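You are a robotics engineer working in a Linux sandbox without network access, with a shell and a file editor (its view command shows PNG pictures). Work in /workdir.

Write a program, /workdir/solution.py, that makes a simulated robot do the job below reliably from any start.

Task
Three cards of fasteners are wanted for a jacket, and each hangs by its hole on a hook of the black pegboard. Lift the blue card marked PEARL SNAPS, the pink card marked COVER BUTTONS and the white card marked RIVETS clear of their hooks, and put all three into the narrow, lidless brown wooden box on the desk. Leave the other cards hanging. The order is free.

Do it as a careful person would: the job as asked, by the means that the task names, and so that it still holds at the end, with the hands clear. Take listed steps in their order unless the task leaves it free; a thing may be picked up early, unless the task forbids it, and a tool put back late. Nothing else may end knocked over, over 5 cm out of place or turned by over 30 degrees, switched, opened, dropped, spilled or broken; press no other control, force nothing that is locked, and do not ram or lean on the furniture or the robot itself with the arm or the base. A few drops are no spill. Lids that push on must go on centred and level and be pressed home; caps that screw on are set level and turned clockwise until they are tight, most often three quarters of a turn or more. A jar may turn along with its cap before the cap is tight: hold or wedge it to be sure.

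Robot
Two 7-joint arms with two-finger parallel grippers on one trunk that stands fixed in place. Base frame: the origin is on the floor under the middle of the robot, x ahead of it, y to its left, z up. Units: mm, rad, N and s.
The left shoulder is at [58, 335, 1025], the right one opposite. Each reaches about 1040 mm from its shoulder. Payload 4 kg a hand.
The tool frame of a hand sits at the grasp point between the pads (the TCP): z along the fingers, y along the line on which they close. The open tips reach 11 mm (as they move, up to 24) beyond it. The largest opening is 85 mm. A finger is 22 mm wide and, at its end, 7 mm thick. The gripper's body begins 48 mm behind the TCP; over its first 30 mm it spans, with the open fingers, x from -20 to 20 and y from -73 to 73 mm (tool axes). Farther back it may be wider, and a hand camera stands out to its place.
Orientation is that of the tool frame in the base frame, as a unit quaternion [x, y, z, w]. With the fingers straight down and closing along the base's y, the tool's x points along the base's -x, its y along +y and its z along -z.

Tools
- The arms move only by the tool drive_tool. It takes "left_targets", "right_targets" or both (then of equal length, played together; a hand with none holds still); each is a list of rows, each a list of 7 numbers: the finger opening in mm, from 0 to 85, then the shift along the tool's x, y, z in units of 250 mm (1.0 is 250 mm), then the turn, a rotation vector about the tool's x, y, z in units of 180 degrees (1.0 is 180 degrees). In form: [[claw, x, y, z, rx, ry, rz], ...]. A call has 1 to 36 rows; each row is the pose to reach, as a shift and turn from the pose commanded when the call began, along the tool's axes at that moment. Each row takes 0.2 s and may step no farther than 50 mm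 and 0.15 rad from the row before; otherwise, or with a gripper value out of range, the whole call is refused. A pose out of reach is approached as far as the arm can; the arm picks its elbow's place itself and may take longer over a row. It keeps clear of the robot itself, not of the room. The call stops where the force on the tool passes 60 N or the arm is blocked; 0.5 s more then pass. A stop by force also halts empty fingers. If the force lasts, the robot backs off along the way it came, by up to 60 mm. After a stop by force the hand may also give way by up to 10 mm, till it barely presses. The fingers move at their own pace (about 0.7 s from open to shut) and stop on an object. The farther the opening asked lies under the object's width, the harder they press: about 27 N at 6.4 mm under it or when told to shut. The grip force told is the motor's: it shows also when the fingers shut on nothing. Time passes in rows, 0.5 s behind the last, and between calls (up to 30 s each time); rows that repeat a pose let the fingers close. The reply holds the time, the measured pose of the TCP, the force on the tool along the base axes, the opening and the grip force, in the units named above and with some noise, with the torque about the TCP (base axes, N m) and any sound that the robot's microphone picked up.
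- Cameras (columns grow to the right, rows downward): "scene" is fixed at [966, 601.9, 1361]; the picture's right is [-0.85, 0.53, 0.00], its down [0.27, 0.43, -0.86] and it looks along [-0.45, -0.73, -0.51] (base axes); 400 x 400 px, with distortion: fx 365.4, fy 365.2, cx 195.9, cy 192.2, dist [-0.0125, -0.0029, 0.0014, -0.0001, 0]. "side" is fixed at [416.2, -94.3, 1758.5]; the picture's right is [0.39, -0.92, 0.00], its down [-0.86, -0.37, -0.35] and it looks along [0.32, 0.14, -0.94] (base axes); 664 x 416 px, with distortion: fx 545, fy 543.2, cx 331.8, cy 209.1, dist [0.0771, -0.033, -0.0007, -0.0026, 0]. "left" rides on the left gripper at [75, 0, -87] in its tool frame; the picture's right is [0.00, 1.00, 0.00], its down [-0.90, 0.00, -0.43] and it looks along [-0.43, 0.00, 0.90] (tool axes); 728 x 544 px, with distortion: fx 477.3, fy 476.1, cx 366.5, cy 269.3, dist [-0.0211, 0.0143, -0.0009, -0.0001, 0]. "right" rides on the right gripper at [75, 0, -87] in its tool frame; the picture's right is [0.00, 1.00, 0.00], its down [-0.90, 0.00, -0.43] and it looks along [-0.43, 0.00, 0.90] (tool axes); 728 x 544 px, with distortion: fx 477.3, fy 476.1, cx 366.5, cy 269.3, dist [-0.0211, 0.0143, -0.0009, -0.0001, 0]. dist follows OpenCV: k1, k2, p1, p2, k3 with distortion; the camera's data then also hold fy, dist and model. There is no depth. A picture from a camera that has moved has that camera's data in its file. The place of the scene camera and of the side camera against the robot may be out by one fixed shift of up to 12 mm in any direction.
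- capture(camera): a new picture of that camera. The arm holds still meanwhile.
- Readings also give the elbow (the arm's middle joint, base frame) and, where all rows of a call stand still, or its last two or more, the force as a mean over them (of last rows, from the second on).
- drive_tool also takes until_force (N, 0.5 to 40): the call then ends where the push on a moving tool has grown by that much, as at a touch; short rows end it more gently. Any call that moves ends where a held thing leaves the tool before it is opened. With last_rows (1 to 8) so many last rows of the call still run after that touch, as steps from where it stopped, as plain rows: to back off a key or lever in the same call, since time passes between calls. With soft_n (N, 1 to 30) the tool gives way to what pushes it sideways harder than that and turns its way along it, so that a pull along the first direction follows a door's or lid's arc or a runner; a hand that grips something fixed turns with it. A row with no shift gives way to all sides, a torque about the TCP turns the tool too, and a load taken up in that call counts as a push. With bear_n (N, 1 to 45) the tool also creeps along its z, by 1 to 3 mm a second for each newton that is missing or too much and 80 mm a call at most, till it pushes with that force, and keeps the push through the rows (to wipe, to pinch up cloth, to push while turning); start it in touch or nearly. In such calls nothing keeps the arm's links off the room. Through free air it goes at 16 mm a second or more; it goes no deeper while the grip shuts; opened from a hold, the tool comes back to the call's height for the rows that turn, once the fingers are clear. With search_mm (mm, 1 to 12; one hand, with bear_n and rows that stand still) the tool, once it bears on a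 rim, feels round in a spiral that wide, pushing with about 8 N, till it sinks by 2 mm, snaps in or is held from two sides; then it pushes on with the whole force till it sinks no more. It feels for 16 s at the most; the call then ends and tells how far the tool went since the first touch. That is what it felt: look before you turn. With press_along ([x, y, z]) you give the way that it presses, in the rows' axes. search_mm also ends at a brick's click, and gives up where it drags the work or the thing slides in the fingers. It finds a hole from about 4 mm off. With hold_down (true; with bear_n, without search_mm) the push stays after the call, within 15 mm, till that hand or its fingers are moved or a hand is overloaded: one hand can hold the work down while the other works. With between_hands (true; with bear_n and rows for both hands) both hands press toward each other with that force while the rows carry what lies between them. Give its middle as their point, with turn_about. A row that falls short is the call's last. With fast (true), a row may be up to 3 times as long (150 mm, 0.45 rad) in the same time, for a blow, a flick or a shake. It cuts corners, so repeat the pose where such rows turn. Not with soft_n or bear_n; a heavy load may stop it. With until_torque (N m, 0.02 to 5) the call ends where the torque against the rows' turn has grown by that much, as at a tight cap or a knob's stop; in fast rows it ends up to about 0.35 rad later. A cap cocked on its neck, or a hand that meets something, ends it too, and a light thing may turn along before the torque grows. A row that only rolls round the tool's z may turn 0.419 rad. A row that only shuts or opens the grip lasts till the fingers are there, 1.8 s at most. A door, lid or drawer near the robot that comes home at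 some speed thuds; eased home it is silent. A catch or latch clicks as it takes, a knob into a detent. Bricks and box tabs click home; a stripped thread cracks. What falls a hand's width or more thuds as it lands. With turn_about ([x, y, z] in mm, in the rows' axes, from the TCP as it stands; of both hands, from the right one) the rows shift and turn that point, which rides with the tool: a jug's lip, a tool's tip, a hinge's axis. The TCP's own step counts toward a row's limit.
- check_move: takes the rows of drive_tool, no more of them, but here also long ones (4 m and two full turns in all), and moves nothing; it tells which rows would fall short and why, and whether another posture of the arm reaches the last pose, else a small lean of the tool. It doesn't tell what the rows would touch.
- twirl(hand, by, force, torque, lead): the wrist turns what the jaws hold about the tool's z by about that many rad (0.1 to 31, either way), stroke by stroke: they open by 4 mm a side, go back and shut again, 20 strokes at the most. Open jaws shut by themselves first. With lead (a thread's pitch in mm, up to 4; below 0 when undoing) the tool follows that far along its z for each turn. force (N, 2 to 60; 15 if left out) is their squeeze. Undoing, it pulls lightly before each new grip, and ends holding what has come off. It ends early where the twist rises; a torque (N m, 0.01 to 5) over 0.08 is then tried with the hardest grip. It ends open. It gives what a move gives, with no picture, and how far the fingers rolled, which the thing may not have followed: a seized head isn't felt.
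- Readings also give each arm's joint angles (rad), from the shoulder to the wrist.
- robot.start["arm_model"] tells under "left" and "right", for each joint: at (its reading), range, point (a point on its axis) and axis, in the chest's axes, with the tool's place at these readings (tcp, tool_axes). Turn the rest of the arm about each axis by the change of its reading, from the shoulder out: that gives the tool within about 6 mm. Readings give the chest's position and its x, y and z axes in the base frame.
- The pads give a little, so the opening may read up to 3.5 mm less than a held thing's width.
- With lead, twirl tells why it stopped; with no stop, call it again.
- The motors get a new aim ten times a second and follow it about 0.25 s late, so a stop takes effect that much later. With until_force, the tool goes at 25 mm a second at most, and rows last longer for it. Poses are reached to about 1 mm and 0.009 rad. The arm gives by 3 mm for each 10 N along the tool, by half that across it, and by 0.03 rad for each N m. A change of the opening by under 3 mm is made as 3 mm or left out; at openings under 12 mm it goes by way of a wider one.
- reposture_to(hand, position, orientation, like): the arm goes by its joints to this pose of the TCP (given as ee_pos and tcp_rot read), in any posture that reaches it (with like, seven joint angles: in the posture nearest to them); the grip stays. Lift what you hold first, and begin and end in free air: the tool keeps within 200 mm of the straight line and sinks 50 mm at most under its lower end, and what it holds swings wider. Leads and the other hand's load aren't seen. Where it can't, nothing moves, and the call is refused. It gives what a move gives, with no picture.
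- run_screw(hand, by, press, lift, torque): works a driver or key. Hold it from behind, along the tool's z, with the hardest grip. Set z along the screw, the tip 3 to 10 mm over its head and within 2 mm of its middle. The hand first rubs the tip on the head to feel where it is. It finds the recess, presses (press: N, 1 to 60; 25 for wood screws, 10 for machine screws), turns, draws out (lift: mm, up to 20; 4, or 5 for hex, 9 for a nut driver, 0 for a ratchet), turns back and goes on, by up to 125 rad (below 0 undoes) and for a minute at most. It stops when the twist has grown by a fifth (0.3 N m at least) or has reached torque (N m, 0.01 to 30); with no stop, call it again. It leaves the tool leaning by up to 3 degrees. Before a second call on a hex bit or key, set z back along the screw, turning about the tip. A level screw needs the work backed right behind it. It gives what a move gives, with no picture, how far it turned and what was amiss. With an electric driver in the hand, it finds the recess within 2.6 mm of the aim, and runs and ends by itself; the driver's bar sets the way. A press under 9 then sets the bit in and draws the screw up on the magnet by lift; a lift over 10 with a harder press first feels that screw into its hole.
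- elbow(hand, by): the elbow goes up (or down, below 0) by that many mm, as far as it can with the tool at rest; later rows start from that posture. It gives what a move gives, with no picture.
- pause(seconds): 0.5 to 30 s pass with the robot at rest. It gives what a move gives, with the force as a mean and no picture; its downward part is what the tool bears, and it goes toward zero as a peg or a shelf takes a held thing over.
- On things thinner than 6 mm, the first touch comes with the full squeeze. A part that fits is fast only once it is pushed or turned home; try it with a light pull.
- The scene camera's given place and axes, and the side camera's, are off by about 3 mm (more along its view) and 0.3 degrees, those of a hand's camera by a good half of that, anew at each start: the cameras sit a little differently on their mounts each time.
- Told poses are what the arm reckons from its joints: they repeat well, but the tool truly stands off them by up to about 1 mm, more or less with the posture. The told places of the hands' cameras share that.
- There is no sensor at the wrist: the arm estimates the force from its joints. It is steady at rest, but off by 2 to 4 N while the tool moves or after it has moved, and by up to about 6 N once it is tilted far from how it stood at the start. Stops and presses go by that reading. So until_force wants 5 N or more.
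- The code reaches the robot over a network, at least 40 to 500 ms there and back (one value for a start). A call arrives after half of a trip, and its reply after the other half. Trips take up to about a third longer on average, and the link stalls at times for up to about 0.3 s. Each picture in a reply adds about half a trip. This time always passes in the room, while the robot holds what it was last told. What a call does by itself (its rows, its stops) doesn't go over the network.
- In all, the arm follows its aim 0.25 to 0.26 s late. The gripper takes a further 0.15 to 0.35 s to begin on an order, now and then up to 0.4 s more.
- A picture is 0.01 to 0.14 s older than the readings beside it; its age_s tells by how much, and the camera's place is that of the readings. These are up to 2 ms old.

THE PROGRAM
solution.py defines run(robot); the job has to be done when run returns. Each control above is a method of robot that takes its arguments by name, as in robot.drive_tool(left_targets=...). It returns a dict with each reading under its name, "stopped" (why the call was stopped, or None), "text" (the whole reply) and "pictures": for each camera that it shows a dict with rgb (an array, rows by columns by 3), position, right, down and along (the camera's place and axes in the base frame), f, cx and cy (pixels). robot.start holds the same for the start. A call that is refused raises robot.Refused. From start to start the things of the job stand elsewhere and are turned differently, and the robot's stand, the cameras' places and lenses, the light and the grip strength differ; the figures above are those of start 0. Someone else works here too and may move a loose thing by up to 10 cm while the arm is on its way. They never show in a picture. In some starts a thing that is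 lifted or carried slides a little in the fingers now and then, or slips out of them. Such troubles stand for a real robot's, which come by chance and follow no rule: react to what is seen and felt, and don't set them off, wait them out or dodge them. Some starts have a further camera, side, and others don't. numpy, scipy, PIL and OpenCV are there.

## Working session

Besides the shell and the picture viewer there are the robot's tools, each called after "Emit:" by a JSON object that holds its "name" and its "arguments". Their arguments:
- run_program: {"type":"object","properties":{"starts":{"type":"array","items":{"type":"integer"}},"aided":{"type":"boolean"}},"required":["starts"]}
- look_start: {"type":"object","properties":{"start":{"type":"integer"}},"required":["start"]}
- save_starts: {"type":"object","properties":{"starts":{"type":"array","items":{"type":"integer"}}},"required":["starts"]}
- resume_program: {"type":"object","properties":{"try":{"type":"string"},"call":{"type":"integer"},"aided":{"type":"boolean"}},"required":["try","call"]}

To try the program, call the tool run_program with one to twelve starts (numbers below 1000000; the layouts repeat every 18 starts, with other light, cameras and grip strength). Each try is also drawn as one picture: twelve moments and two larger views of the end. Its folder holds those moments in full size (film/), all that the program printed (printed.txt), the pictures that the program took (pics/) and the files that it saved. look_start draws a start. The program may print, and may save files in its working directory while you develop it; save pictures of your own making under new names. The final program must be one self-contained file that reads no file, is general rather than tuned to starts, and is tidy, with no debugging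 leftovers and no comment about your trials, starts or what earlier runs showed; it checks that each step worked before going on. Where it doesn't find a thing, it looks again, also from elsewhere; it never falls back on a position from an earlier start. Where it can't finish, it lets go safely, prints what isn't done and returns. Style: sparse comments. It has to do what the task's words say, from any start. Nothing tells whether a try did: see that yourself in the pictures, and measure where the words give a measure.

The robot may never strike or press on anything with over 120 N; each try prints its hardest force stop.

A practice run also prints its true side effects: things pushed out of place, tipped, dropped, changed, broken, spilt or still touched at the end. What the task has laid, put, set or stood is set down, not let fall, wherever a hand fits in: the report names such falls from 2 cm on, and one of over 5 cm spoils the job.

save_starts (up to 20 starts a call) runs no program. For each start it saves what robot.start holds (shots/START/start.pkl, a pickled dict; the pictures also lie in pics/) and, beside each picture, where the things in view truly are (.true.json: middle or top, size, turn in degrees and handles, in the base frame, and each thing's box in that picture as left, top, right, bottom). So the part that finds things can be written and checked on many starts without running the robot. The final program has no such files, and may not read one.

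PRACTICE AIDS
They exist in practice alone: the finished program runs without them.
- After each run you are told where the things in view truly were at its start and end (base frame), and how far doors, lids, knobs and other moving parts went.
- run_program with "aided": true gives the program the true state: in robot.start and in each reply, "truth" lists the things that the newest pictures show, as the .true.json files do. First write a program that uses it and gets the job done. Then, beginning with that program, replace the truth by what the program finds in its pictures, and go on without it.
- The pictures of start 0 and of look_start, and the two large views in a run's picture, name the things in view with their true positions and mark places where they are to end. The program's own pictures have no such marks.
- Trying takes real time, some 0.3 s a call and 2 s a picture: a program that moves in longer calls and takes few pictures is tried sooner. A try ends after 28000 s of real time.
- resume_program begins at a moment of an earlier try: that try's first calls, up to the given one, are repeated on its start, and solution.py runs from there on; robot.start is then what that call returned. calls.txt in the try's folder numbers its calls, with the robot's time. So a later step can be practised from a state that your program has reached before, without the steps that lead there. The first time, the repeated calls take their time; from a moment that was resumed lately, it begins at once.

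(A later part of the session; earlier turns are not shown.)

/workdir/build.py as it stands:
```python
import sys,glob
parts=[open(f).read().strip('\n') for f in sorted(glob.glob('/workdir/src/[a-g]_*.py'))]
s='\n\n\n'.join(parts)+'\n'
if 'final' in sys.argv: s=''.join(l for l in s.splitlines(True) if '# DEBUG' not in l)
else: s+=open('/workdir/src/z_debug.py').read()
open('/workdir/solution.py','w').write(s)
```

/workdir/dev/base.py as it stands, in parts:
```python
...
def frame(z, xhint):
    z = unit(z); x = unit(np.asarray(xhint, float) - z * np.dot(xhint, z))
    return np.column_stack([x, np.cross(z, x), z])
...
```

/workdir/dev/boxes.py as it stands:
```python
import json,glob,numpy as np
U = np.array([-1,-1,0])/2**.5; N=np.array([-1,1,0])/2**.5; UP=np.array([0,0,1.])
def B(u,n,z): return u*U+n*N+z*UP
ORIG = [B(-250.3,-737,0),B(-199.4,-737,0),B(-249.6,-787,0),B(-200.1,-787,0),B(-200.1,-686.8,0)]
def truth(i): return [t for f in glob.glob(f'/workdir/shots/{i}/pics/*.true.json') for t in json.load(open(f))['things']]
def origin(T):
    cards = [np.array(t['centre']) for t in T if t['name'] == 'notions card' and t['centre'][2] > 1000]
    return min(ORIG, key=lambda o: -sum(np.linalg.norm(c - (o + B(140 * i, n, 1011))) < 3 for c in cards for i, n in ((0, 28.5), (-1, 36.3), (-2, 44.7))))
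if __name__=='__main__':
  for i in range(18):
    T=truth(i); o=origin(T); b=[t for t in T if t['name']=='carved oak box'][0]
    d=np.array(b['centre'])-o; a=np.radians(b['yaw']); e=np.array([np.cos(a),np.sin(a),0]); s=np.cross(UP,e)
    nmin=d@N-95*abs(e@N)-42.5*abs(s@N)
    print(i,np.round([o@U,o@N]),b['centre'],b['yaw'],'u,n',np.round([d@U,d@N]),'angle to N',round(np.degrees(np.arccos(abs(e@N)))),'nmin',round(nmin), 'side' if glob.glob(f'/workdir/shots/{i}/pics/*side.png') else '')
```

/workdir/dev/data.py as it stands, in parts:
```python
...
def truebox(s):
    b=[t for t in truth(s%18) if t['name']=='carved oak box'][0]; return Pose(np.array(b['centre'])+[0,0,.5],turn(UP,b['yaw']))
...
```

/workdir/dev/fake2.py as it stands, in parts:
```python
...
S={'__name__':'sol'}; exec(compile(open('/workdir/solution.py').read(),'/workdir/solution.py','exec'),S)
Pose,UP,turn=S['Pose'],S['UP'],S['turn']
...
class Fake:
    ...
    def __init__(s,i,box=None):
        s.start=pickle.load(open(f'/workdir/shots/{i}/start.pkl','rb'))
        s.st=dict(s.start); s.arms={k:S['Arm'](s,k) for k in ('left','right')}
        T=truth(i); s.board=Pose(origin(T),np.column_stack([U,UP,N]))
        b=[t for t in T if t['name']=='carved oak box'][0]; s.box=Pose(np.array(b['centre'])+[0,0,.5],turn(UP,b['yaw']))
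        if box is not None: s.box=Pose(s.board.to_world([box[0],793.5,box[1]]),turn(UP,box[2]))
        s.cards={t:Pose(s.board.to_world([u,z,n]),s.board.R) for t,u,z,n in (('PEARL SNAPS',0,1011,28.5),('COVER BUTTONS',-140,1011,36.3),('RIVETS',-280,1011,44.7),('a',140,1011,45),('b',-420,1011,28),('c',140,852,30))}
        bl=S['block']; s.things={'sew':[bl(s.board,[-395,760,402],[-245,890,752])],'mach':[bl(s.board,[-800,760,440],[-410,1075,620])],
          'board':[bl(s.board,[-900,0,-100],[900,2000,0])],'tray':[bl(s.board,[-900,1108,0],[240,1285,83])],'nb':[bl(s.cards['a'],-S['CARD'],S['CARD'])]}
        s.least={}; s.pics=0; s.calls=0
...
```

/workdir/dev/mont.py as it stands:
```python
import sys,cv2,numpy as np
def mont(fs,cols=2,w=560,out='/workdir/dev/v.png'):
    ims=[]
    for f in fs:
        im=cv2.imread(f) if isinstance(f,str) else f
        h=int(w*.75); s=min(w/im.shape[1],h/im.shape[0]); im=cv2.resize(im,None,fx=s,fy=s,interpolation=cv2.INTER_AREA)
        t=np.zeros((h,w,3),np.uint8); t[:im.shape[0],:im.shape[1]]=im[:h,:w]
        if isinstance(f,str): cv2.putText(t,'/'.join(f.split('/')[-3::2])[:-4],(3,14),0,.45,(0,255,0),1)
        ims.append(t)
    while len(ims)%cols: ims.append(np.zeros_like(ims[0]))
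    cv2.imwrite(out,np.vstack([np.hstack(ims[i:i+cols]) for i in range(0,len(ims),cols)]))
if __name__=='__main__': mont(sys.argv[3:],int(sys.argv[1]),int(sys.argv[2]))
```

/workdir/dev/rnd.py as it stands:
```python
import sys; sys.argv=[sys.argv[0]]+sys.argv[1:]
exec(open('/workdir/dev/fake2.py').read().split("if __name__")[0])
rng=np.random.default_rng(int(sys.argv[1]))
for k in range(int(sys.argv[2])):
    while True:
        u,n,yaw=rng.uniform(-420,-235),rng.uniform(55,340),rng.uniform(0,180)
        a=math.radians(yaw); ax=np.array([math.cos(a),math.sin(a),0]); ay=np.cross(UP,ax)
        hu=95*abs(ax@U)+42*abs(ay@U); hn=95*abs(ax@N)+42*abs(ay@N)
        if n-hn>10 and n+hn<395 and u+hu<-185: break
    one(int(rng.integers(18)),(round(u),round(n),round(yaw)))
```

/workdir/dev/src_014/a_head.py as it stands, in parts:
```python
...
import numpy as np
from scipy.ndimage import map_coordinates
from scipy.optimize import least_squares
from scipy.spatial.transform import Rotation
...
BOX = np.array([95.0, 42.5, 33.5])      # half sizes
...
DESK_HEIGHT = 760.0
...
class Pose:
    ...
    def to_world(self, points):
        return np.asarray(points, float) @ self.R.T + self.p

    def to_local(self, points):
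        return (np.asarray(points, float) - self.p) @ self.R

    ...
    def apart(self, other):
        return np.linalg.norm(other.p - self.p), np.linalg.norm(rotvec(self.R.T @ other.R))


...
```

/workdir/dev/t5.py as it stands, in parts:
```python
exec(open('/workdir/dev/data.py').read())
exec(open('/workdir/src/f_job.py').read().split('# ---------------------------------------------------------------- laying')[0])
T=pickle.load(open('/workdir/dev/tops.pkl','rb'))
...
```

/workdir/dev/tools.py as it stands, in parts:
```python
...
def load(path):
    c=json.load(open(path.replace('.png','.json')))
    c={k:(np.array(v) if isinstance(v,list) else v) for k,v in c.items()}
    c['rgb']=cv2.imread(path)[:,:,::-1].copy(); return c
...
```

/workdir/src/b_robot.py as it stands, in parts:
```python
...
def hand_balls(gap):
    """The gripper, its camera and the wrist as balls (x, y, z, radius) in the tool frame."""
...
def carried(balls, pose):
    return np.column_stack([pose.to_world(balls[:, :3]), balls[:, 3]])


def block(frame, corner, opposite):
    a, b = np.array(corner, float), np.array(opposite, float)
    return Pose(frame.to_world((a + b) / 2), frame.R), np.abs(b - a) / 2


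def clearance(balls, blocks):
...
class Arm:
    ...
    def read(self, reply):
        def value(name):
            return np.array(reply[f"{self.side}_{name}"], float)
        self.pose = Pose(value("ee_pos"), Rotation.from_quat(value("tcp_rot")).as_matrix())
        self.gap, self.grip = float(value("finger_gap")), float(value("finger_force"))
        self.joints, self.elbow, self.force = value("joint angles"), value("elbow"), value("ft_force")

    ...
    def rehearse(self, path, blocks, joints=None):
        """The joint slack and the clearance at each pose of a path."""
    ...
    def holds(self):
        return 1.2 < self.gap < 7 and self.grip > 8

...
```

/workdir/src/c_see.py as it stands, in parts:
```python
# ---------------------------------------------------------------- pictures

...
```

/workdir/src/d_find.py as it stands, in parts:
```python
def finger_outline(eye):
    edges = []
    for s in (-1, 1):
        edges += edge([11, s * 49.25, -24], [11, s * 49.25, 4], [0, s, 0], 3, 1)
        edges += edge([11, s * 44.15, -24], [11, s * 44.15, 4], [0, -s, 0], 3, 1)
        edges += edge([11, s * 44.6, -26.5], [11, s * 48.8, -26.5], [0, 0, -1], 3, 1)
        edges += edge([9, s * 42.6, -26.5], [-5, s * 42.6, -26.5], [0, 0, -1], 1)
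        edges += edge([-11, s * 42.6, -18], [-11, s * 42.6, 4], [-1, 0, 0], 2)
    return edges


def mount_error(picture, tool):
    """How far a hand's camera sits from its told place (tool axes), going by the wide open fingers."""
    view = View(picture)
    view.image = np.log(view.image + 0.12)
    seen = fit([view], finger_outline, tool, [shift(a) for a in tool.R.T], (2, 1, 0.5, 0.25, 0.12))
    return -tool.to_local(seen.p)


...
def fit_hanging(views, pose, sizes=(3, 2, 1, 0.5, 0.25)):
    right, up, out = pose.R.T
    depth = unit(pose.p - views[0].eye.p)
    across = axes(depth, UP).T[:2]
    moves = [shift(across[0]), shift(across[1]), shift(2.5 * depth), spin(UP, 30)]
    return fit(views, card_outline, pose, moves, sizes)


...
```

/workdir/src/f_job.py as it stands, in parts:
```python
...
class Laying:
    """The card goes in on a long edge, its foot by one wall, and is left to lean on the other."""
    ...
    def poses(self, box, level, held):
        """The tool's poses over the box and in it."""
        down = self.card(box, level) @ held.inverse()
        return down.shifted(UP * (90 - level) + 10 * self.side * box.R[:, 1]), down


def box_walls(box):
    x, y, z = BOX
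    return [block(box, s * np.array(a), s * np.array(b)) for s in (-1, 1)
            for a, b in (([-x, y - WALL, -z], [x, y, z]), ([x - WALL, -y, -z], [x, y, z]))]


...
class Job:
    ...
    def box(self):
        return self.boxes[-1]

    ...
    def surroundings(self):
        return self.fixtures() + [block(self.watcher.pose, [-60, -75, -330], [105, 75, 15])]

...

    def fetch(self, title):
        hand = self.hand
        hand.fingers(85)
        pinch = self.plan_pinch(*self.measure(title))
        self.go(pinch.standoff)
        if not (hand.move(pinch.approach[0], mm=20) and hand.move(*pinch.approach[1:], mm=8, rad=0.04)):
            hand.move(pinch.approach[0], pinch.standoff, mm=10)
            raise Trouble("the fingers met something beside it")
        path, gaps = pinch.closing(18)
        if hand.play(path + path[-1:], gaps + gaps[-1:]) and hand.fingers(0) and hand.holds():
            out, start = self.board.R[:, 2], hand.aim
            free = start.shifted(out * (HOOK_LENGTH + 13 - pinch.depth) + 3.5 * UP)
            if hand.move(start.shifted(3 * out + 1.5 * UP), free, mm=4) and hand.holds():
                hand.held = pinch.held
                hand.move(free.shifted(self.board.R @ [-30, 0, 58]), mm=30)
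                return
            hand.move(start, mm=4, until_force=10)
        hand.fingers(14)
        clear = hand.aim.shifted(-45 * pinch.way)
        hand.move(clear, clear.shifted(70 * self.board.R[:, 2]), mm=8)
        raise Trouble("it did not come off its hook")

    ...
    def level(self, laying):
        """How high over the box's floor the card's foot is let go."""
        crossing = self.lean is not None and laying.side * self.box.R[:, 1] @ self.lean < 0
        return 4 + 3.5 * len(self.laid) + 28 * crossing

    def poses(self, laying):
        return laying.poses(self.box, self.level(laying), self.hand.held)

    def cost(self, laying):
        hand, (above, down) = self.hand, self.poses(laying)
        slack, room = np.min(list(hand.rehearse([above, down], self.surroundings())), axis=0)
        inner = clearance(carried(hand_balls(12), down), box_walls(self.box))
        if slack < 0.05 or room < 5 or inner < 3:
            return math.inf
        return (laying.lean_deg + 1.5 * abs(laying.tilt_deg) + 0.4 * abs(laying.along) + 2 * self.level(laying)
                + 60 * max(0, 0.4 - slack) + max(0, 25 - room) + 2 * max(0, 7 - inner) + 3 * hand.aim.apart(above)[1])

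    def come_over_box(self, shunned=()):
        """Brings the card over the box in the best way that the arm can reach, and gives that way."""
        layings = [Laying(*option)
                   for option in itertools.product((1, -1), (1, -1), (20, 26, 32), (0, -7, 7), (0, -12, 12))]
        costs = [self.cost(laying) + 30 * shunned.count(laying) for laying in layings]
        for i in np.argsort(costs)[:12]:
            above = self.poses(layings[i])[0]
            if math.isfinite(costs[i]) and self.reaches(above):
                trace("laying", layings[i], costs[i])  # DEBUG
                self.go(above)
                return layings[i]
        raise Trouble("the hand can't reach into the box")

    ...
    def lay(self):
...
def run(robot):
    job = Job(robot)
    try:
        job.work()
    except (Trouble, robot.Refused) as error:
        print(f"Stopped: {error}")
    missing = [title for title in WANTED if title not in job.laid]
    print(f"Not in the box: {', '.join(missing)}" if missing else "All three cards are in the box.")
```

```bash
cd /workdir && cat > dev/why.py <<'E'
exec(open('/workdir/dev/fake2.py').read().split("if __name__")[0])
import itertools
def why(i,box):
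    f=Fake(i,box); S['trace']=lambda *a:None
    S['mount_error']=lambda *a:np.zeros(3)
    j=S['Job'](f); j.board=Pose(f.board.to_world([0,1061,0]),f.board.R); j.boxes=[f.box]; j.watcher.pose=Pose(np.array([555,317,1186.]),j.watcher.pose.R)
    j.hand.held=S['Pinch'](j.board,f.cards['PEARL SNAPS'],52).held; j.hand.opening=0
    print(i,box)
    for way,side in itertools.product((1,-1),(1,-1)):
        best=[]
        for lean,tilt,along in itertools.product((14,20,26,32,40),(0,-7,7,-14,14,-21,21),(0,-12,12)):
            L=S['Laying'](way,side,lean,tilt,along); a,d=j.poses(L)
            sl,room=np.min(list(j.hand.rehearse([a,d],j.surroundings())),axis=0)
            inner=S['clearance'](S['carried'](S['hand_balls'](12),d),S['box_walls'](j.box))
            best.append((min(sl*100-5,room-5,inner-3),lean,tilt,along,round(float(sl),2),round(room),round(inner)))
        best.sort(reverse=True); ok=sorted([b for b in best if b[0]>=0],key=lambda b:b[1]+1.5*abs(b[2]))
        print('  ',way,side,len(ok),[b[1:] for b in (ok or best)[:3]])
for a in [(13,(-313,110,95)),(17,(-313,111,145)),(16,(-372,76,46)),(13,(-291,92,68))]: why(*a)
E
python3 dev/why.py
```

```text
13 (-313, 110, 95)
   1 1 2 [(32, -14, 12, 0.08, 10, 6), (32, -21, 12, 0.29, 11, 6)]
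   1 -1 0 [(40, 21, 12, -1.0, -100, -5), (40, 21, 0, -1.0, -100, -5), (40, 21, -12, -1.0, -100, -5)]
   -1 1 1 [(32, 14, -12, 0.48, 7, 6)]
   -1 -1 0 [(40, 21, 12, -1.0, -100, -5), (40, 21, 0, -1.0, -100, -5), (40, 21, -12, -1.0, -100, -5)]
17 (-313, 111, 145)
   1 1 0 [(26, 0, 12, 0.45, -2, 4), (14, 0, 12, 0.68, -2, 2), (14, 7, 12, 0.75, -3, 8)]
   1 -1 0 [(14, -21, 12, 0.16, -5, 21), (14, -21, 0, 0.13, -14, 21), (14, -21, -12, 0.09, -26, 21)]
   -1 1 0 [(20, 21, -12, 0.17, -73, 17), (26, 21, -12, 0.46, -80, 14), (20, 21, 0, 0.07, -85, 17)]
   -1 -1 0 [(40, 21, 12, -1.0, -100, -5), (40, 21, 0, -1.0, -100, -5), (40, 21, -12, -1.0, -100, -5)]
16 (-372, 76, 46)
   1 1 0 [(40, 21, 12, -1.0, -100, -5), (40, 21, 0, -1.0, -100, -5), (40, 21, -12, -1.0, -100, -5)]
   1 -1 0 [(40, 21, 12, -1.0, -100, -5), (40, 21, 0, -1.0, -100, -5), (40, 21, -12, -1.0, -100, -5)]
   -1 1 0 [(32, -21, -12, -0.0, -2, 6), (32, -14, -12, 0.1, -2, 6), (32, -21, 0, -0.01, -2, 6)]
   -1 -1 0 [(14, 21, 0, 0.06, -81, 21), (14, 21, 12, 0.18, -83, 21), (40, 21, 12, -1.0, -100, -5)]
13 (-291, 92, 68)
   1 1 0 [(40, -21, 12, 0.07, 3, -5), (40, -21, 0, 0.19, -2, -5), (40, -21, -12, 0.18, -6, -5)]
   1 -1 0 [(40, 21, 12, -1.0, -100, -5), (40, 21, 0, -1.0, -100, -5), (40, 21, -12, -1.0, -100, -5)]
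   -1 1 4 [(26, 14, -12, 0.24, 6, 14), (32, 14, -12, 0.49, 9, 6), (32, 21, -12, 0.29, 11, 6)]
   -1 -1 0 [(40, 21, 12, -1.0, -100, -5), (40, 21, 0, -1.0, -100, -5), (40, 21, -12, -1.0, -100, -5)]
```

```bash
cd /workdir && python3 - <<'E'
def sub(path,a,b):
    s=open(path).read(); assert s.count(a)==1,(path,a,s.count(a)); open(path,'w').write(s.replace(a,b))
s=open('src/f_job.py').read()
a=s.index('    def cost('); b=s.index('    def come_over_box')
s=s[:a]+'''    def clutter(self):
        """Where other things may stand on the desk: beyond the box, as seen from the pegboard."""
        begin = self.board.to_local(self.box.p)[2] + np.abs(self.board.R[:, 2] @ self.box.R) @ BOX + 15
        return [block(self.board, [-2000, -2000, begin], [2000, DESK_HEIGHT + 140 - self.board.p[2], 2000])]

    def cost(self, laying):
        """Low for a steep, level card let go near the floor, with room for the hand and the joints."""
        hand, (above, down) = self.hand, self.poses(laying)
        slack, room = np.min(list(hand.rehearse([above, down], self.surroundings())), axis=0)
        balls = carried(hand_balls(12), down)
        inner, outer = clearance(balls, box_walls(self.box)), clearance(balls, self.clutter())
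        if slack < 0.05 or room < 5 or inner < 3:
            return math.inf
        awkward = laying.lean_deg + 1.5 * abs(laying.tilt_deg) + 0.4 * abs(laying.along) + 2 * self.level(laying)
        tight = 60 * max(0, 0.4 - slack) + max(0, 25 - room) + 2 * max(0, 7 - inner) + 0.5 * max(0, 10 - outer)
        return awkward + tight + 3 * hand.aim.apart(above)[1]

'''+s[b:]
open('src/f_job.py','w').write(s)
sub('src/f_job.py','''        layings = [Laying(*option)
                   for option in itertools.product((1, -1), (1, -1), (20, 26, 32), (0, -7, 7), (0, -12, 12))]
''','''        options = itertools.product((1, -1), (1, -1), (20, 26, 32), (0, -7, 7, -14, 14), (0, -12, 12))
        layings = [Laying(*option) for option in options]
''')
E
python3 build.py; (python3 dev/rnd.py 0 40 > /tmp/a & python3 dev/rnd.py 1 40 > /tmp/b; wait); cat /tmp/a /tmp/b > /tmp/c; grep -c "\['All three" /tmp/c; grep -v "\['All three" /tmp/c | sed 's/ s .*cpu//; s/{.*}//' | cut -c1-100; grep -E "'sew': (-|1?[0-9],)|'mach': (-|1?[0-9],)|'elb': (-|1?[0-9],)" /tmp/c | sed 's/ s .*cpu//; s/.board.*}//' | cut -c1-130
(python3 dev/fake2.py q 0 1 2 3 4 5 6 7 8 > /tmp/a & python3 dev/fake2.py q 9 10 11 12 13 14 15 16 17 > /tmp/b; wait; cat /tmp/a /tmp/b | sed "s/ s .*cpu//; s/.board.*'slack'//; s/\[52, 46, 40\]//; s/cards are in the box//")
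```

```text
78
17 (-313, 111, 145) 45 3  [52] [] ["the hand can't reach into the box", "the hand can't reach into t
16 (-372, 76, 46) 46 3  [52] [] ["the hand can't reach into the box", "the hand can't reach into the
11 (-310, 297, 26) 145 5 {'elb': 71, 'sew': 14, 'mach': 67,  [52, 46, 40] [(-1, 1, 20, 0, 0, 39)] ['All three cards are in the box
5 (-274, 271, 107) 144 5 {'elb': 13, 'sew': 90, 'mach': 60,  [52, 46, 40] [(-1, 1, 20, 0, 0, 33)] ['All three cards are in the box
0  155 6 {'elb': 73, 'sew': 36, 'mach': 81, : 0.16}  [(-1, -1, 20, 0, 0, 35)] ['All three .']
1  161 6 {'elb': 71, 'sew': 122, 'mach': 91, : 0.14}  [(-1, -1, 20, 0, 0, 34)] ['All three .']
2  143 5 {'elb': 105, 'sew': 102, 'mach': 104, : 0.16}  [(-1, 1, 20, 0, 0, 51)] ['All three .']
3  153 6 {'elb': 102, 'sew': 63, 'mach': 104, : 0.15}  [(-1, -1, 20, 0, 0, 35)] ['All three .']
4  161 6 {'elb': 71, 'sew': 100, 'mach': 71, : 0.14}  [(1, 1, 20, 0, 0, 41)] ['All three .']
5  152 6 {'elb': 44, 'sew': 101, 'mach': 60, : 0.08}  [(1, 1, 20, 0, 0, 36)] ['All three .']
6  156 6 {'elb': 73, 'sew': 111, 'mach': 91, : 0.24}  [(1, 1, 20, 0, 0, 35)] ['All three .']
7  140 5 {'elb': 30, 'sew': 110, 'mach': 88, : 0.08}  [(-1, 1, 20, 14, 0, 55)] ['All three .']
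8  157 6 {'elb': 71, 'sew': 25, 'mach': 91, : 0.14}  [(1, 1, 20, 0, 0, 35)] ['All three .']
9  147 5 {'elb': 102, 'sew': 19, 'mach': 74, : 0.15}  [(1, -1, 20, 0, 0, 39)] ['All three .']
10  142 5 {'elb': 70, 'sew': 95, 'mach': 87, : 0.14}  [(-1, 1, 26, 14, 0, 98)] ['All three .']
11  155 6 {'elb': 71, 'sew': 102, 'mach': 91, : 0.14}  [(-1, -1, 20, 0, 0, 35)] ['All three .']
12  142 6 {'elb': 71, 'sew': 119, 'mach': 91, : 0.14}  [(1, -1, 20, 0, 0, 36)] ['All three .']
13  144 5 {'elb': 105, 'sew': 81, 'mach': 99, : 0.17}  [(-1, 1, 20, 0, 0, 33)] ['All three .']
14  162 6 {'elb': 102, 'sew': 64, 'mach': 96, : 0.15}  [(-1, -1, 20, 0, 0, 34)] ['All three .']
15  144 5 {'elb': 71, 'sew': 121, 'mach': 91, : 0.14}  [(1, -1, 20, 0, 0, 37)] ['All three .']
16  152 6 {'elb': 73, 'sew': 122, 'mach': 91, : 0.24}  [(-1, -1, 20, 0, 0, 36)] ['All three .']
17  160 6 {'elb': 44, 'sew': 99, 'mach': 88, : 0.08}  [(1, 1, 20, 0, 0, 34)] ['All three .']
```

```bash
cd /workdir && sed -i 's/1.5 \* abs(laying.tilt_deg)/0.22 * laying.tilt_deg ** 2/' src/f_job.py && python3 build.py final && cat > dev/lint.py <<'E'
import ast,re,collections
s=open('/workdir/solution.py').read(); t=ast.parse(s)
words=collections.Counter(re.findall(r'[A-Za-z_]\w*',s))
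for n in ast.walk(t):
    if isinstance(n,(ast.FunctionDef,ast.ClassDef)) and words[n.name]<2 and not n.name.startswith('__') and n.name!='run': print('unused def',n.name)
    if isinstance(n,(ast.Import,ast.ImportFrom)):
        for a in n.names:
            if words[a.asname or a.name]<2: print('unused import',a.name)
    if isinstance(n,ast.FunctionDef):
        st={x.id for x in ast.walk(n) if isinstance(x,ast.Name) and isinstance(x.ctx,ast.Store)}|{a.arg for a in n.args.args}
        ld={x.id for x in ast.walk(n) if isinstance(x,ast.Name) and isinstance(x.ctx,ast.Load)}
        for v in st-ld-{'_','self'}: print('unused var',n.name,v)
for n in t.body:
    if isinstance(n,ast.Assign):
        for x in ast.walk(n.targets[0]):
            if isinstance(x,ast.Name) and words[x.id]<2: print('unused const',x.id)
for a in set(re.findall(r'self\.(\w+)',s)):
    if len(re.findall(r'\.'+a+r'\b',s))<2 and words[a]<2: print('attr once',a)
for i,l in enumerate(s.splitlines(),1):
    if len(l)>120: print('long',i,len(l))
print(len(s.splitlines()),'lines', 'trace' in s, 'truth' in s)
E
python3 dev/lint.py; grep -n '\.force\|self.force' solution.py | cut -c1-140
```

```text
unused import map_coordinates
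unused var finger_outline eye
unused var fit_hanging right
unused var fit_hanging out
unused var fit_hanging up
attr once force
1135 lines False False
184:        self.joints, self.elbow, self.force = value("joint angles"), value("elbow"), value("ft_force")
```

```bash
cd /workdir && python3 - <<'E'
def sub(path,a,b):
    s=open(path).read(); assert s.count(a)==1,(path,a,s.count(a)); open(path,'w').write(s.replace(a,b))
sub('src/a_head.py','from scipy.ndimage import map_coordinates\n','')
sub('src/c_see.py','def finger_outline(eye):\n','def finger_outline(_eye):\n    """The edges of the wide open fingers that the hand\'s own camera sees, in the tool frame."""\n')
sub('src/d_find.py','    right, up, out = pose.R.T\n    depth = unit','    depth = unit')
sub('src/b_robot.py','''        self.joints, self.elbow, self.force = value("joint angles"), value("elbow"), value("ft_force")
''','''        self.joints, self.elbow = value("joint angles"), value("elbow")
        self.force = value("ft_force")  # DEBUG
''')
import pickle,numpy as np
for a,b in ((1,19),(2,20),(4,22),(7,25),(8,26),(0,18)):
    A,B=[pickle.load(open(f'shots/{i}/start.pkl','rb')) for i in (a,b)]
    print(a,b,[np.round(x[k]) for k in ('left_ee_pos','right_ee_pos') for x in (A,B)],list(A['pictures']),list(B['pictures']))
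E
python3 build.py final; python3 dev/lint.py; sed -n '/^class Job/,/def reaches/p' solution.py | head -30; sed -n '/def measure_box/,/def face/p;/def lay(/,$p' solution.py
```

```text
unused var finger_outline eye
unused var fit_hanging up
unused var fit_hanging right
unused var fit_hanging out
attr once force
1134 lines False False
class Job:
    def __init__(self, robot):
        self.robot = robot
        self.hand, self.watcher = Arm(robot, "right"), Arm(robot, "left")
        self.board = None       # x to the right, y up, z out; its origin level with the top row of hooks
        self.boxes = []         # the poses in which the box has stood
        self.watched = None     # the watcher's view when the box was last measured
        self.tint = None        # of the box's inside at that time
        self.false_alarms = 0   # how often in a row the box, measured again, had not moved
        self.places = {}        # where each wanted card was last seen hanging
        self.laid = []
        self.lean = None        # the way that the cards in the box lean
        for arm in (self.hand, self.watcher):
            if arm.side in robot.start["pictures"] and arm.gap > 84.5:
                arm.mount_errors.append(mount_error(robot.start["pictures"][arm.side], arm.pose))

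    @property
    def box(self):
        return self.boxes[-1]

    def look(self, arm):
        reply = self.robot.capture(camera=arm.side)
        picture = reply["pictures"][arm.side]
        if arm.gap > 84.5 and len(arm.mount_errors) < 3:
            arm.mount_errors.append(mount_error(picture, arm.pose))
        error = np.median(arm.mount_errors or [np.zeros(3)], axis=0)
        return View(picture, arm.pose.R @ error).hide(self.hand.body()).hide(self.watcher.body())

    def held_card(self):
        """Balls that cover the card in the fingers, if there is one."""
    def measure_box(self, near, likely=True):
        """Looks for the box from above, at near if that is likely and then around it, till two looks agree."""
        looks = [(near, True)] * int(likely) + [(near.shifted(self.board.R[:, 0] * x), False) for x in (0, 180, -150)]
        for _ in range(9):
            if not looks:
                break
            guess, close = looks.pop(0)
            try:
                watched, view = self.look_down(guess.p, 360 if close else 480)
            except Trouble:
                continue
            box, score = find_box(view, guess, 130 if close else 240)
            agreed = close and box_moved(box, guess) < 25
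            if agreed and score > 0.5:
                stood = self.boxes and box_moved(box, self.box) < 20 and box_unmoved(self.watched, watched, self.box)
                if not stood:
                    self.boxes.append(box)
                self.watched, self.tint = watched, tint_inside(view, self.box)
                return
            if not agreed and score > 0.42:
                looks.insert(0, (box, True))
        raise Trouble("the wooden box was not found")

    def face(self, title):
    def lay(self):
        out = max(0.0, 190 - self.board.to_local(self.box.p)[2])
        self.go(Pose(self.box.p + self.board.R @ [10, 235, out], slanted(self.board.R, 45)[0]))
        self.false_alarms = 0
        stands, shunned = self.watch(), []
        for _ in range(5):
            if not stands:
                before = self.box
                self.measure_box(before)
                self.false_alarms += 1
                if box_moved(before, self.box) > 10:
                    self.false_alarms, shunned = 0, []
            laying = self.come_over_box(shunned)
            stands = self.watch()
            if stands:
                if self.lower(laying):
                    return
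                shunned.append(laying)
                stands = False
        raise Trouble("it did not go into the box")

    def set_down(self):
        """Gives a card up where the box stands or stood, which is clear of other things."""
        for box in self.boxes[::-1]:
            self.boxes.append(box)
            try:
                laying = self.come_over_box()
            except Trouble:
                continue
            self.hand.move(self.poses(laying)[1], mm=5, until_force=8)
            self.let_go()
            return
        raise Trouble("there is no place to set the card down")

    def bring(self, title):
        """Takes one card to the box, till it is seen lying there."""
        hand, tint = self.hand, self.tint
        for _ in range(4):
            try:
                if hand.held is None:
                    self.fetch(title)
                self.lay()
                trouble = "it was let go, but is not seen in the box"
            except (Trouble, self.robot.Refused) as error:
                trouble = error
                if hand.held is not None and hand.holds():
                    continue
            hand.held = None
            hand.fingers(85)
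            self.measure_box(self.box)
            if np.linalg.norm(self.tint - tint) > 0.1:
                self.laid.append(title)
                return
        print(f"{title}: {trouble}")
        if hand.held is not None:
            self.set_down()

    def work(self):
        self.survey()
        for title in WANTED:
            self.bring(title)


def run(robot):
    job = Job(robot)
    try:
        job.work()
    except (Trouble, robot.Refused) as error:
        print(f"Stopped: {error}")
    missing = [title for title in WANTED if title not in job.laid]
    print(f"Not in the box: {', '.join(missing)}" if missing else "All three cards are in the box.")Traceback (most recent call last):
  File "<stdin>", line 4, in <module>
  File "<stdin>", line 2, in sub
AssertionError: ('src/c_see.py', 'def finger_outline(eye):\n', 0)
```

```bash
cd /workdir && python3 - <<'E'
def sub(path,a,b):
    s=open(path).read(); assert s.count(a)==1,(path,a,s.count(a)); open(path,'w').write(s.replace(a,b))
import glob
f=[p for p in glob.glob('src/[a-g]_*.py') if 'def finger_outline' in open(p).read()][0]
sub(f,'def finger_outline(eye):\n','def finger_outline(_eye):\n    """The edges of the wide open fingers that the hand\'s own camera sees, in the tool frame."""\n')
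sub('src/d_find.py','    right, up, out = pose.R.T\n    depth = unit','    depth = unit')
sub('src/b_robot.py','''        self.joints, self.elbow, self.force = value("joint angles"), value("elbow"), value("ft_force")
''','''        self.joints, self.elbow = value("joint angles"), value("elbow")
        self.force = value("ft_force")  # DEBUG
''')
sub('src/f_job.py','if hand.held is not None and hand.holds():\n                    continue','if hand.held is None or hand.holds():\n                    continue')
sub('src/f_job.py','''    def lay(self):
''','''    def lay(self):
        """Shows the card to the watcher and lays it in the box, which is measured again if in doubt."""
''')
sub('src/f_job.py','''    def fetch(self, title):
''','''    def fetch(self, title):
        """Pinches the card and draws it off its hook; if that fails, leaves it hanging."""
''')
import pickle,numpy as np
for a,b in ((1,19),(2,20),(4,22),(7,25),(8,26),(0,18)):
    A,B=[pickle.load(open(f'shots/{i}/start.pkl','rb')) for i in (a,b)]
    print(a,b,[np.round(x[k]).astype(int).tolist() for k in ('left_ee_pos','right_ee_pos') for x in (A,B)],len(A['pictures']),len(B['pictures']))
E
python3 build.py final; python3 dev/lint.py; python3 dev/fake2.py q 7 10 | cut -c1-200
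```

```text
1 19 [[439, 138, 1135], [429, 164, 1116], [292, -586, 1128], [285, -594, 1085]] 4 4
2 20 [[512, 182, 1038], [431, 161, 1075], [289, -591, 1091], [289, -592, 1085]] 4 4
4 22 [[436, 146, 1060], [430, 161, 1080], [303, -579, 1124], [426, -171, 1068]] 4 4
7 25 [[439, 138, 1105], [445, 115, 1049], [296, -583, 1164], [298, -584, 1226]] 4 4
8 26 [[432, 159, 1085], [432, 158, 1065], [436, -148, 1134], [312, -570, 1078]] 4 4
0 18 [[458, 292, 1071], [473, 268, 1082], [438, -141, 1049], [335, -543, 1089]] 4 4
unused var finger_outline _eye
1136 lines False False
7  166 s 24 84 cpu 6 {'elb': 44, 'sew': 100, 'mach': 88, 'board': 8, 'tray': 9, 'nb': 7, 'slack': 0.08} [] [] ['All three cards are in the box.']
10  142 s 24 76 cpu 5 {'elb': 70, 'sew': 122, 'mach': 87, 'board': 8, 'tray': 9, 'nb': 7, 'slack': 0.14} [] [] ['All three cards are in the box.']
```

Emit:
{"name": "save_starts", "arguments": {"starts": [300,301,302,303,304,305,306,307,308,309,310,311,312,313,314,315,316,317,318,319]}}

```text
shots/300: start.pkl, pics/000_scene.true.json, pics/000_right.true.json, pics/000_left.true.json, pics/000_side.true.json
shots/301: start.pkl, pics/000_scene.true.json, pics/000_right.true.json, pics/000_left.true.json, pics/000_side.true.json
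shots/302: start.pkl, pics/000_scene.true.json, pics/000_right.true.json, pics/000_left.true.json, pics/000_side.true.json
shots/303: start.pkl, pics/000_scene.true.json, pics/000_right.true.json, pics/000_left.true.json, pics/000_side.true.json
shots/304: start.pkl, pics/000_scene.true.json, pics/000_right.true.json, pics/000_left.true.json, pics/000_side.true.json
shots/305: start.pkl, pics/000_scene.true.json, pics/000_right.true.json, pics/000_left.true.json, pics/000_side.true.json
shots/306: start.pkl, pics/000_scene.true.json, pics/000_right.true.json, pics/000_left.true.json, pics/000_side.true.json
shots/307: start.pkl, pics/000_scene.true.json, pics/000_right.true.json, pics/000_left.true.json, pics/000_side.true.json
shots/308: start.pkl, pics/000_scene.true.json, pics/000_right.true.json, pics/000_left.true.json, pics/000_side.true.json
shots/309: start.pkl, pics/000_scene.true.json, pics/000_right.true.json, pics/000_left.true.json, pics/000_side.true.json
shots/310: start.pkl, pics/000_scene.true.json, pics/000_right.true.json, pics/000_left.true.json, pics/000_side.true.json
shots/311: start.pkl, pics/000_scene.true.json, pics/000_right.true.json, pics/000_left.true.json, pics/000_side.true.json
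shots/312: start.pkl, pics/000_scene.true.json, pics/000_right.true.json, pics/000_left.true.json, pics/000_side.true.json
shots/313: start.pkl, pics/000_scene.true.json, pics/000_right.true.json, pics/000_left.true.json, pics/000_side.true.json
shots/314: start.pkl, pics/000_scene.true.json, pics/000_right.true.json, pics/000_left.true.json, pics/000_side.true.json
shots/315: start.pkl, pics/000_scene.true.json, pics/000_right.true.json, pics/000_left.true.json, pics/000_side.true.json
shots/316: start.pkl, pics/000_scene.true.json, pics/000_right.true.json, pics/000_left.true.json, pics/000_side.true.json
shots/317: start.pkl, pics/000_scene.true.json, pics/000_right.true.json, pics/000_left.true.json, pics/000_side.true.json
shots/318: start.pkl, pics/000_scene.true.json, pics/000_right.true.json, pics/000_left.true.json, pics/000_side.true.json
shots/319: start.pkl, pics/000_scene.true.json, pics/000_right.true.json, pics/000_left.true.json, pics/000_side.true.json
```

Emit:
{"name": "save_starts", "arguments": {"starts": [320,321,322,323,324,325,326,327,328,329,330,331,332,333,334,335,336,337,338,339]}}

```text
shots/320: start.pkl, pics/000_scene.true.json, pics/000_right.true.json, pics/000_left.true.json, pics/000_side.true.json
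shots/321: start.pkl, pics/000_scene.true.json, pics/000_right.true.json, pics/000_left.true.json, pics/000_side.true.json
shots/322: start.pkl, pics/000_scene.true.json, pics/000_right.true.json, pics/000_left.true.json, pics/000_side.true.json
shots/323: start.pkl, pics/000_scene.true.json, pics/000_right.true.json, pics/000_left.true.json, pics/000_side.true.json
shots/324: start.pkl, pics/000_scene.true.json, pics/000_right.true.json, pics/000_left.true.json, pics/000_side.true.json
shots/325: start.pkl, pics/000_scene.true.json, pics/000_right.true.json, pics/000_left.true.json, pics/000_side.true.json
shots/326: start.pkl, pics/000_scene.true.json, pics/000_right.true.json, pics/000_left.true.json, pics/000_side.true.json
shots/327: start.pkl, pics/000_scene.true.json, pics/000_right.true.json, pics/000_left.true.json, pics/000_side.true.json
shots/328: start.pkl, pics/000_scene.true.json, pics/000_right.true.json, pics/000_left.true.json, pics/000_side.true.json
shots/329: start.pkl, pics/000_scene.true.json, pics/000_right.true.json, pics/000_left.true.json, pics/000_side.true.json
shots/330: start.pkl, pics/000_scene.true.json, pics/000_right.true.json, pics/000_left.true.json, pics/000_side.true.json
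shots/331: start.pkl, pics/000_scene.true.json, pics/000_right.true.json, pics/000_left.true.json, pics/000_side.true.json
shots/332: start.pkl, pics/000_scene.true.json, pics/000_right.true.json, pics/000_left.true.json, pics/000_side.true.json
shots/333: start.pkl, pics/000_scene.true.json, pics/000_right.true.json, pics/000_left.true.json, pics/000_side.true.json
shots/334: start.pkl, pics/000_scene.true.json, pics/000_right.true.json, pics/000_left.true.json, pics/000_side.true.json
shots/335: start.pkl, pics/000_scene.true.json, pics/000_right.true.json, pics/000_left.true.json, pics/000_side.true.json
shots/336: start.pkl, pics/000_scene.true.json, pics/000_right.true.json, pics/000_left.true.json, pics/000_side.true.json
shots/337: start.pkl, pics/000_scene.true.json, pics/000_right.true.json, pics/000_left.true.json, pics/000_side.true.json
shots/338: start.pkl, pics/000_scene.true.json, pics/000_right.true.json, pics/000_left.true.json, pics/000_side.true.json
shots/339: start.pkl, pics/000_scene.true.json, pics/000_right.true.json, pics/000_left.true.json, pics/000_side.true.json
```

```bash
cd /workdir && sed -i 's/T=truth(i); s.board/T=truth(i%18); s.board/' dev/fake2.py && (python3 dev/fake2.py q $(seq 300 319) > /tmp/a & python3 dev/fake2.py q $(seq 320 339) > /tmp/b; wait); cat /tmp/a /tmp/b > /tmp/c; grep -c "\['All three" /tmp/c; grep -v "\['All three" /tmp/c | cut -c1-200; for k in elb sew mach board tray nb slack; do grep -o "'$k': [-0-9.]*" /tmp/c | sort -k2 -g | head -3 | tr '\n' ' '; done; echo; python3 - <<'E'
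exec(open('/workdir/dev/data.py').read())
P=[];M=[]
for i in range(300,340):
    st=pickle.load(open(f'shots/{i}/start.pkl','rb')); P.append([*st['left_ee_pos'],*st['right_ee_pos'],st['left_finger_gap'],st['right_finger_gap']])
    M.append([mount_error(st['pictures'][h],Pose(np.array(st[h+'_ee_pos']),Rotation.from_quat(st[h+'_tcp_rot']).as_matrix())) for h in ('left','right')])
    T=[t for f in glob.glob(f'shots/{i}/pics/*.true.json') for t in (lambda j:j if isinstance(j,list) else j.get('things',j))(json.load(open(f))) if t['name']=='carved oak box']
    if T and np.linalg.norm(np.array(T[0]['centre'])-truebox(i).p)>2: print('box differs',i)
print(np.min(P,0),np.max(P,0)); print(np.abs(M).max(0),np.std(M,0))
E
```

```text
40
'elb': 43 'elb': 44 'elb': 44 'sew': 19 'sew': 19 'sew': 25 'mach': 65 'mach': 67 'mach': 71 'board': 8 'board': 8 'board': 8 'tray': 9 'tray': 9 'tray': 9 'nb': 7 'nb': 7 'nb': 7 'slack': 0.08 'slack': 0.08 'slack': 0.08 
[ 356.3  101.4 1038.6  215.5 -642.3 1044.3   85.    85. ] [ 520.4  273.9 1147.8  434.3 -150.9 1213.6   85.3   85.3]
[[6.4 3.1 5.7]
 [3.9 1.6 5.1]] [[1.7 1.2 2.3]
 [1.6 0.8 1.8]]
```

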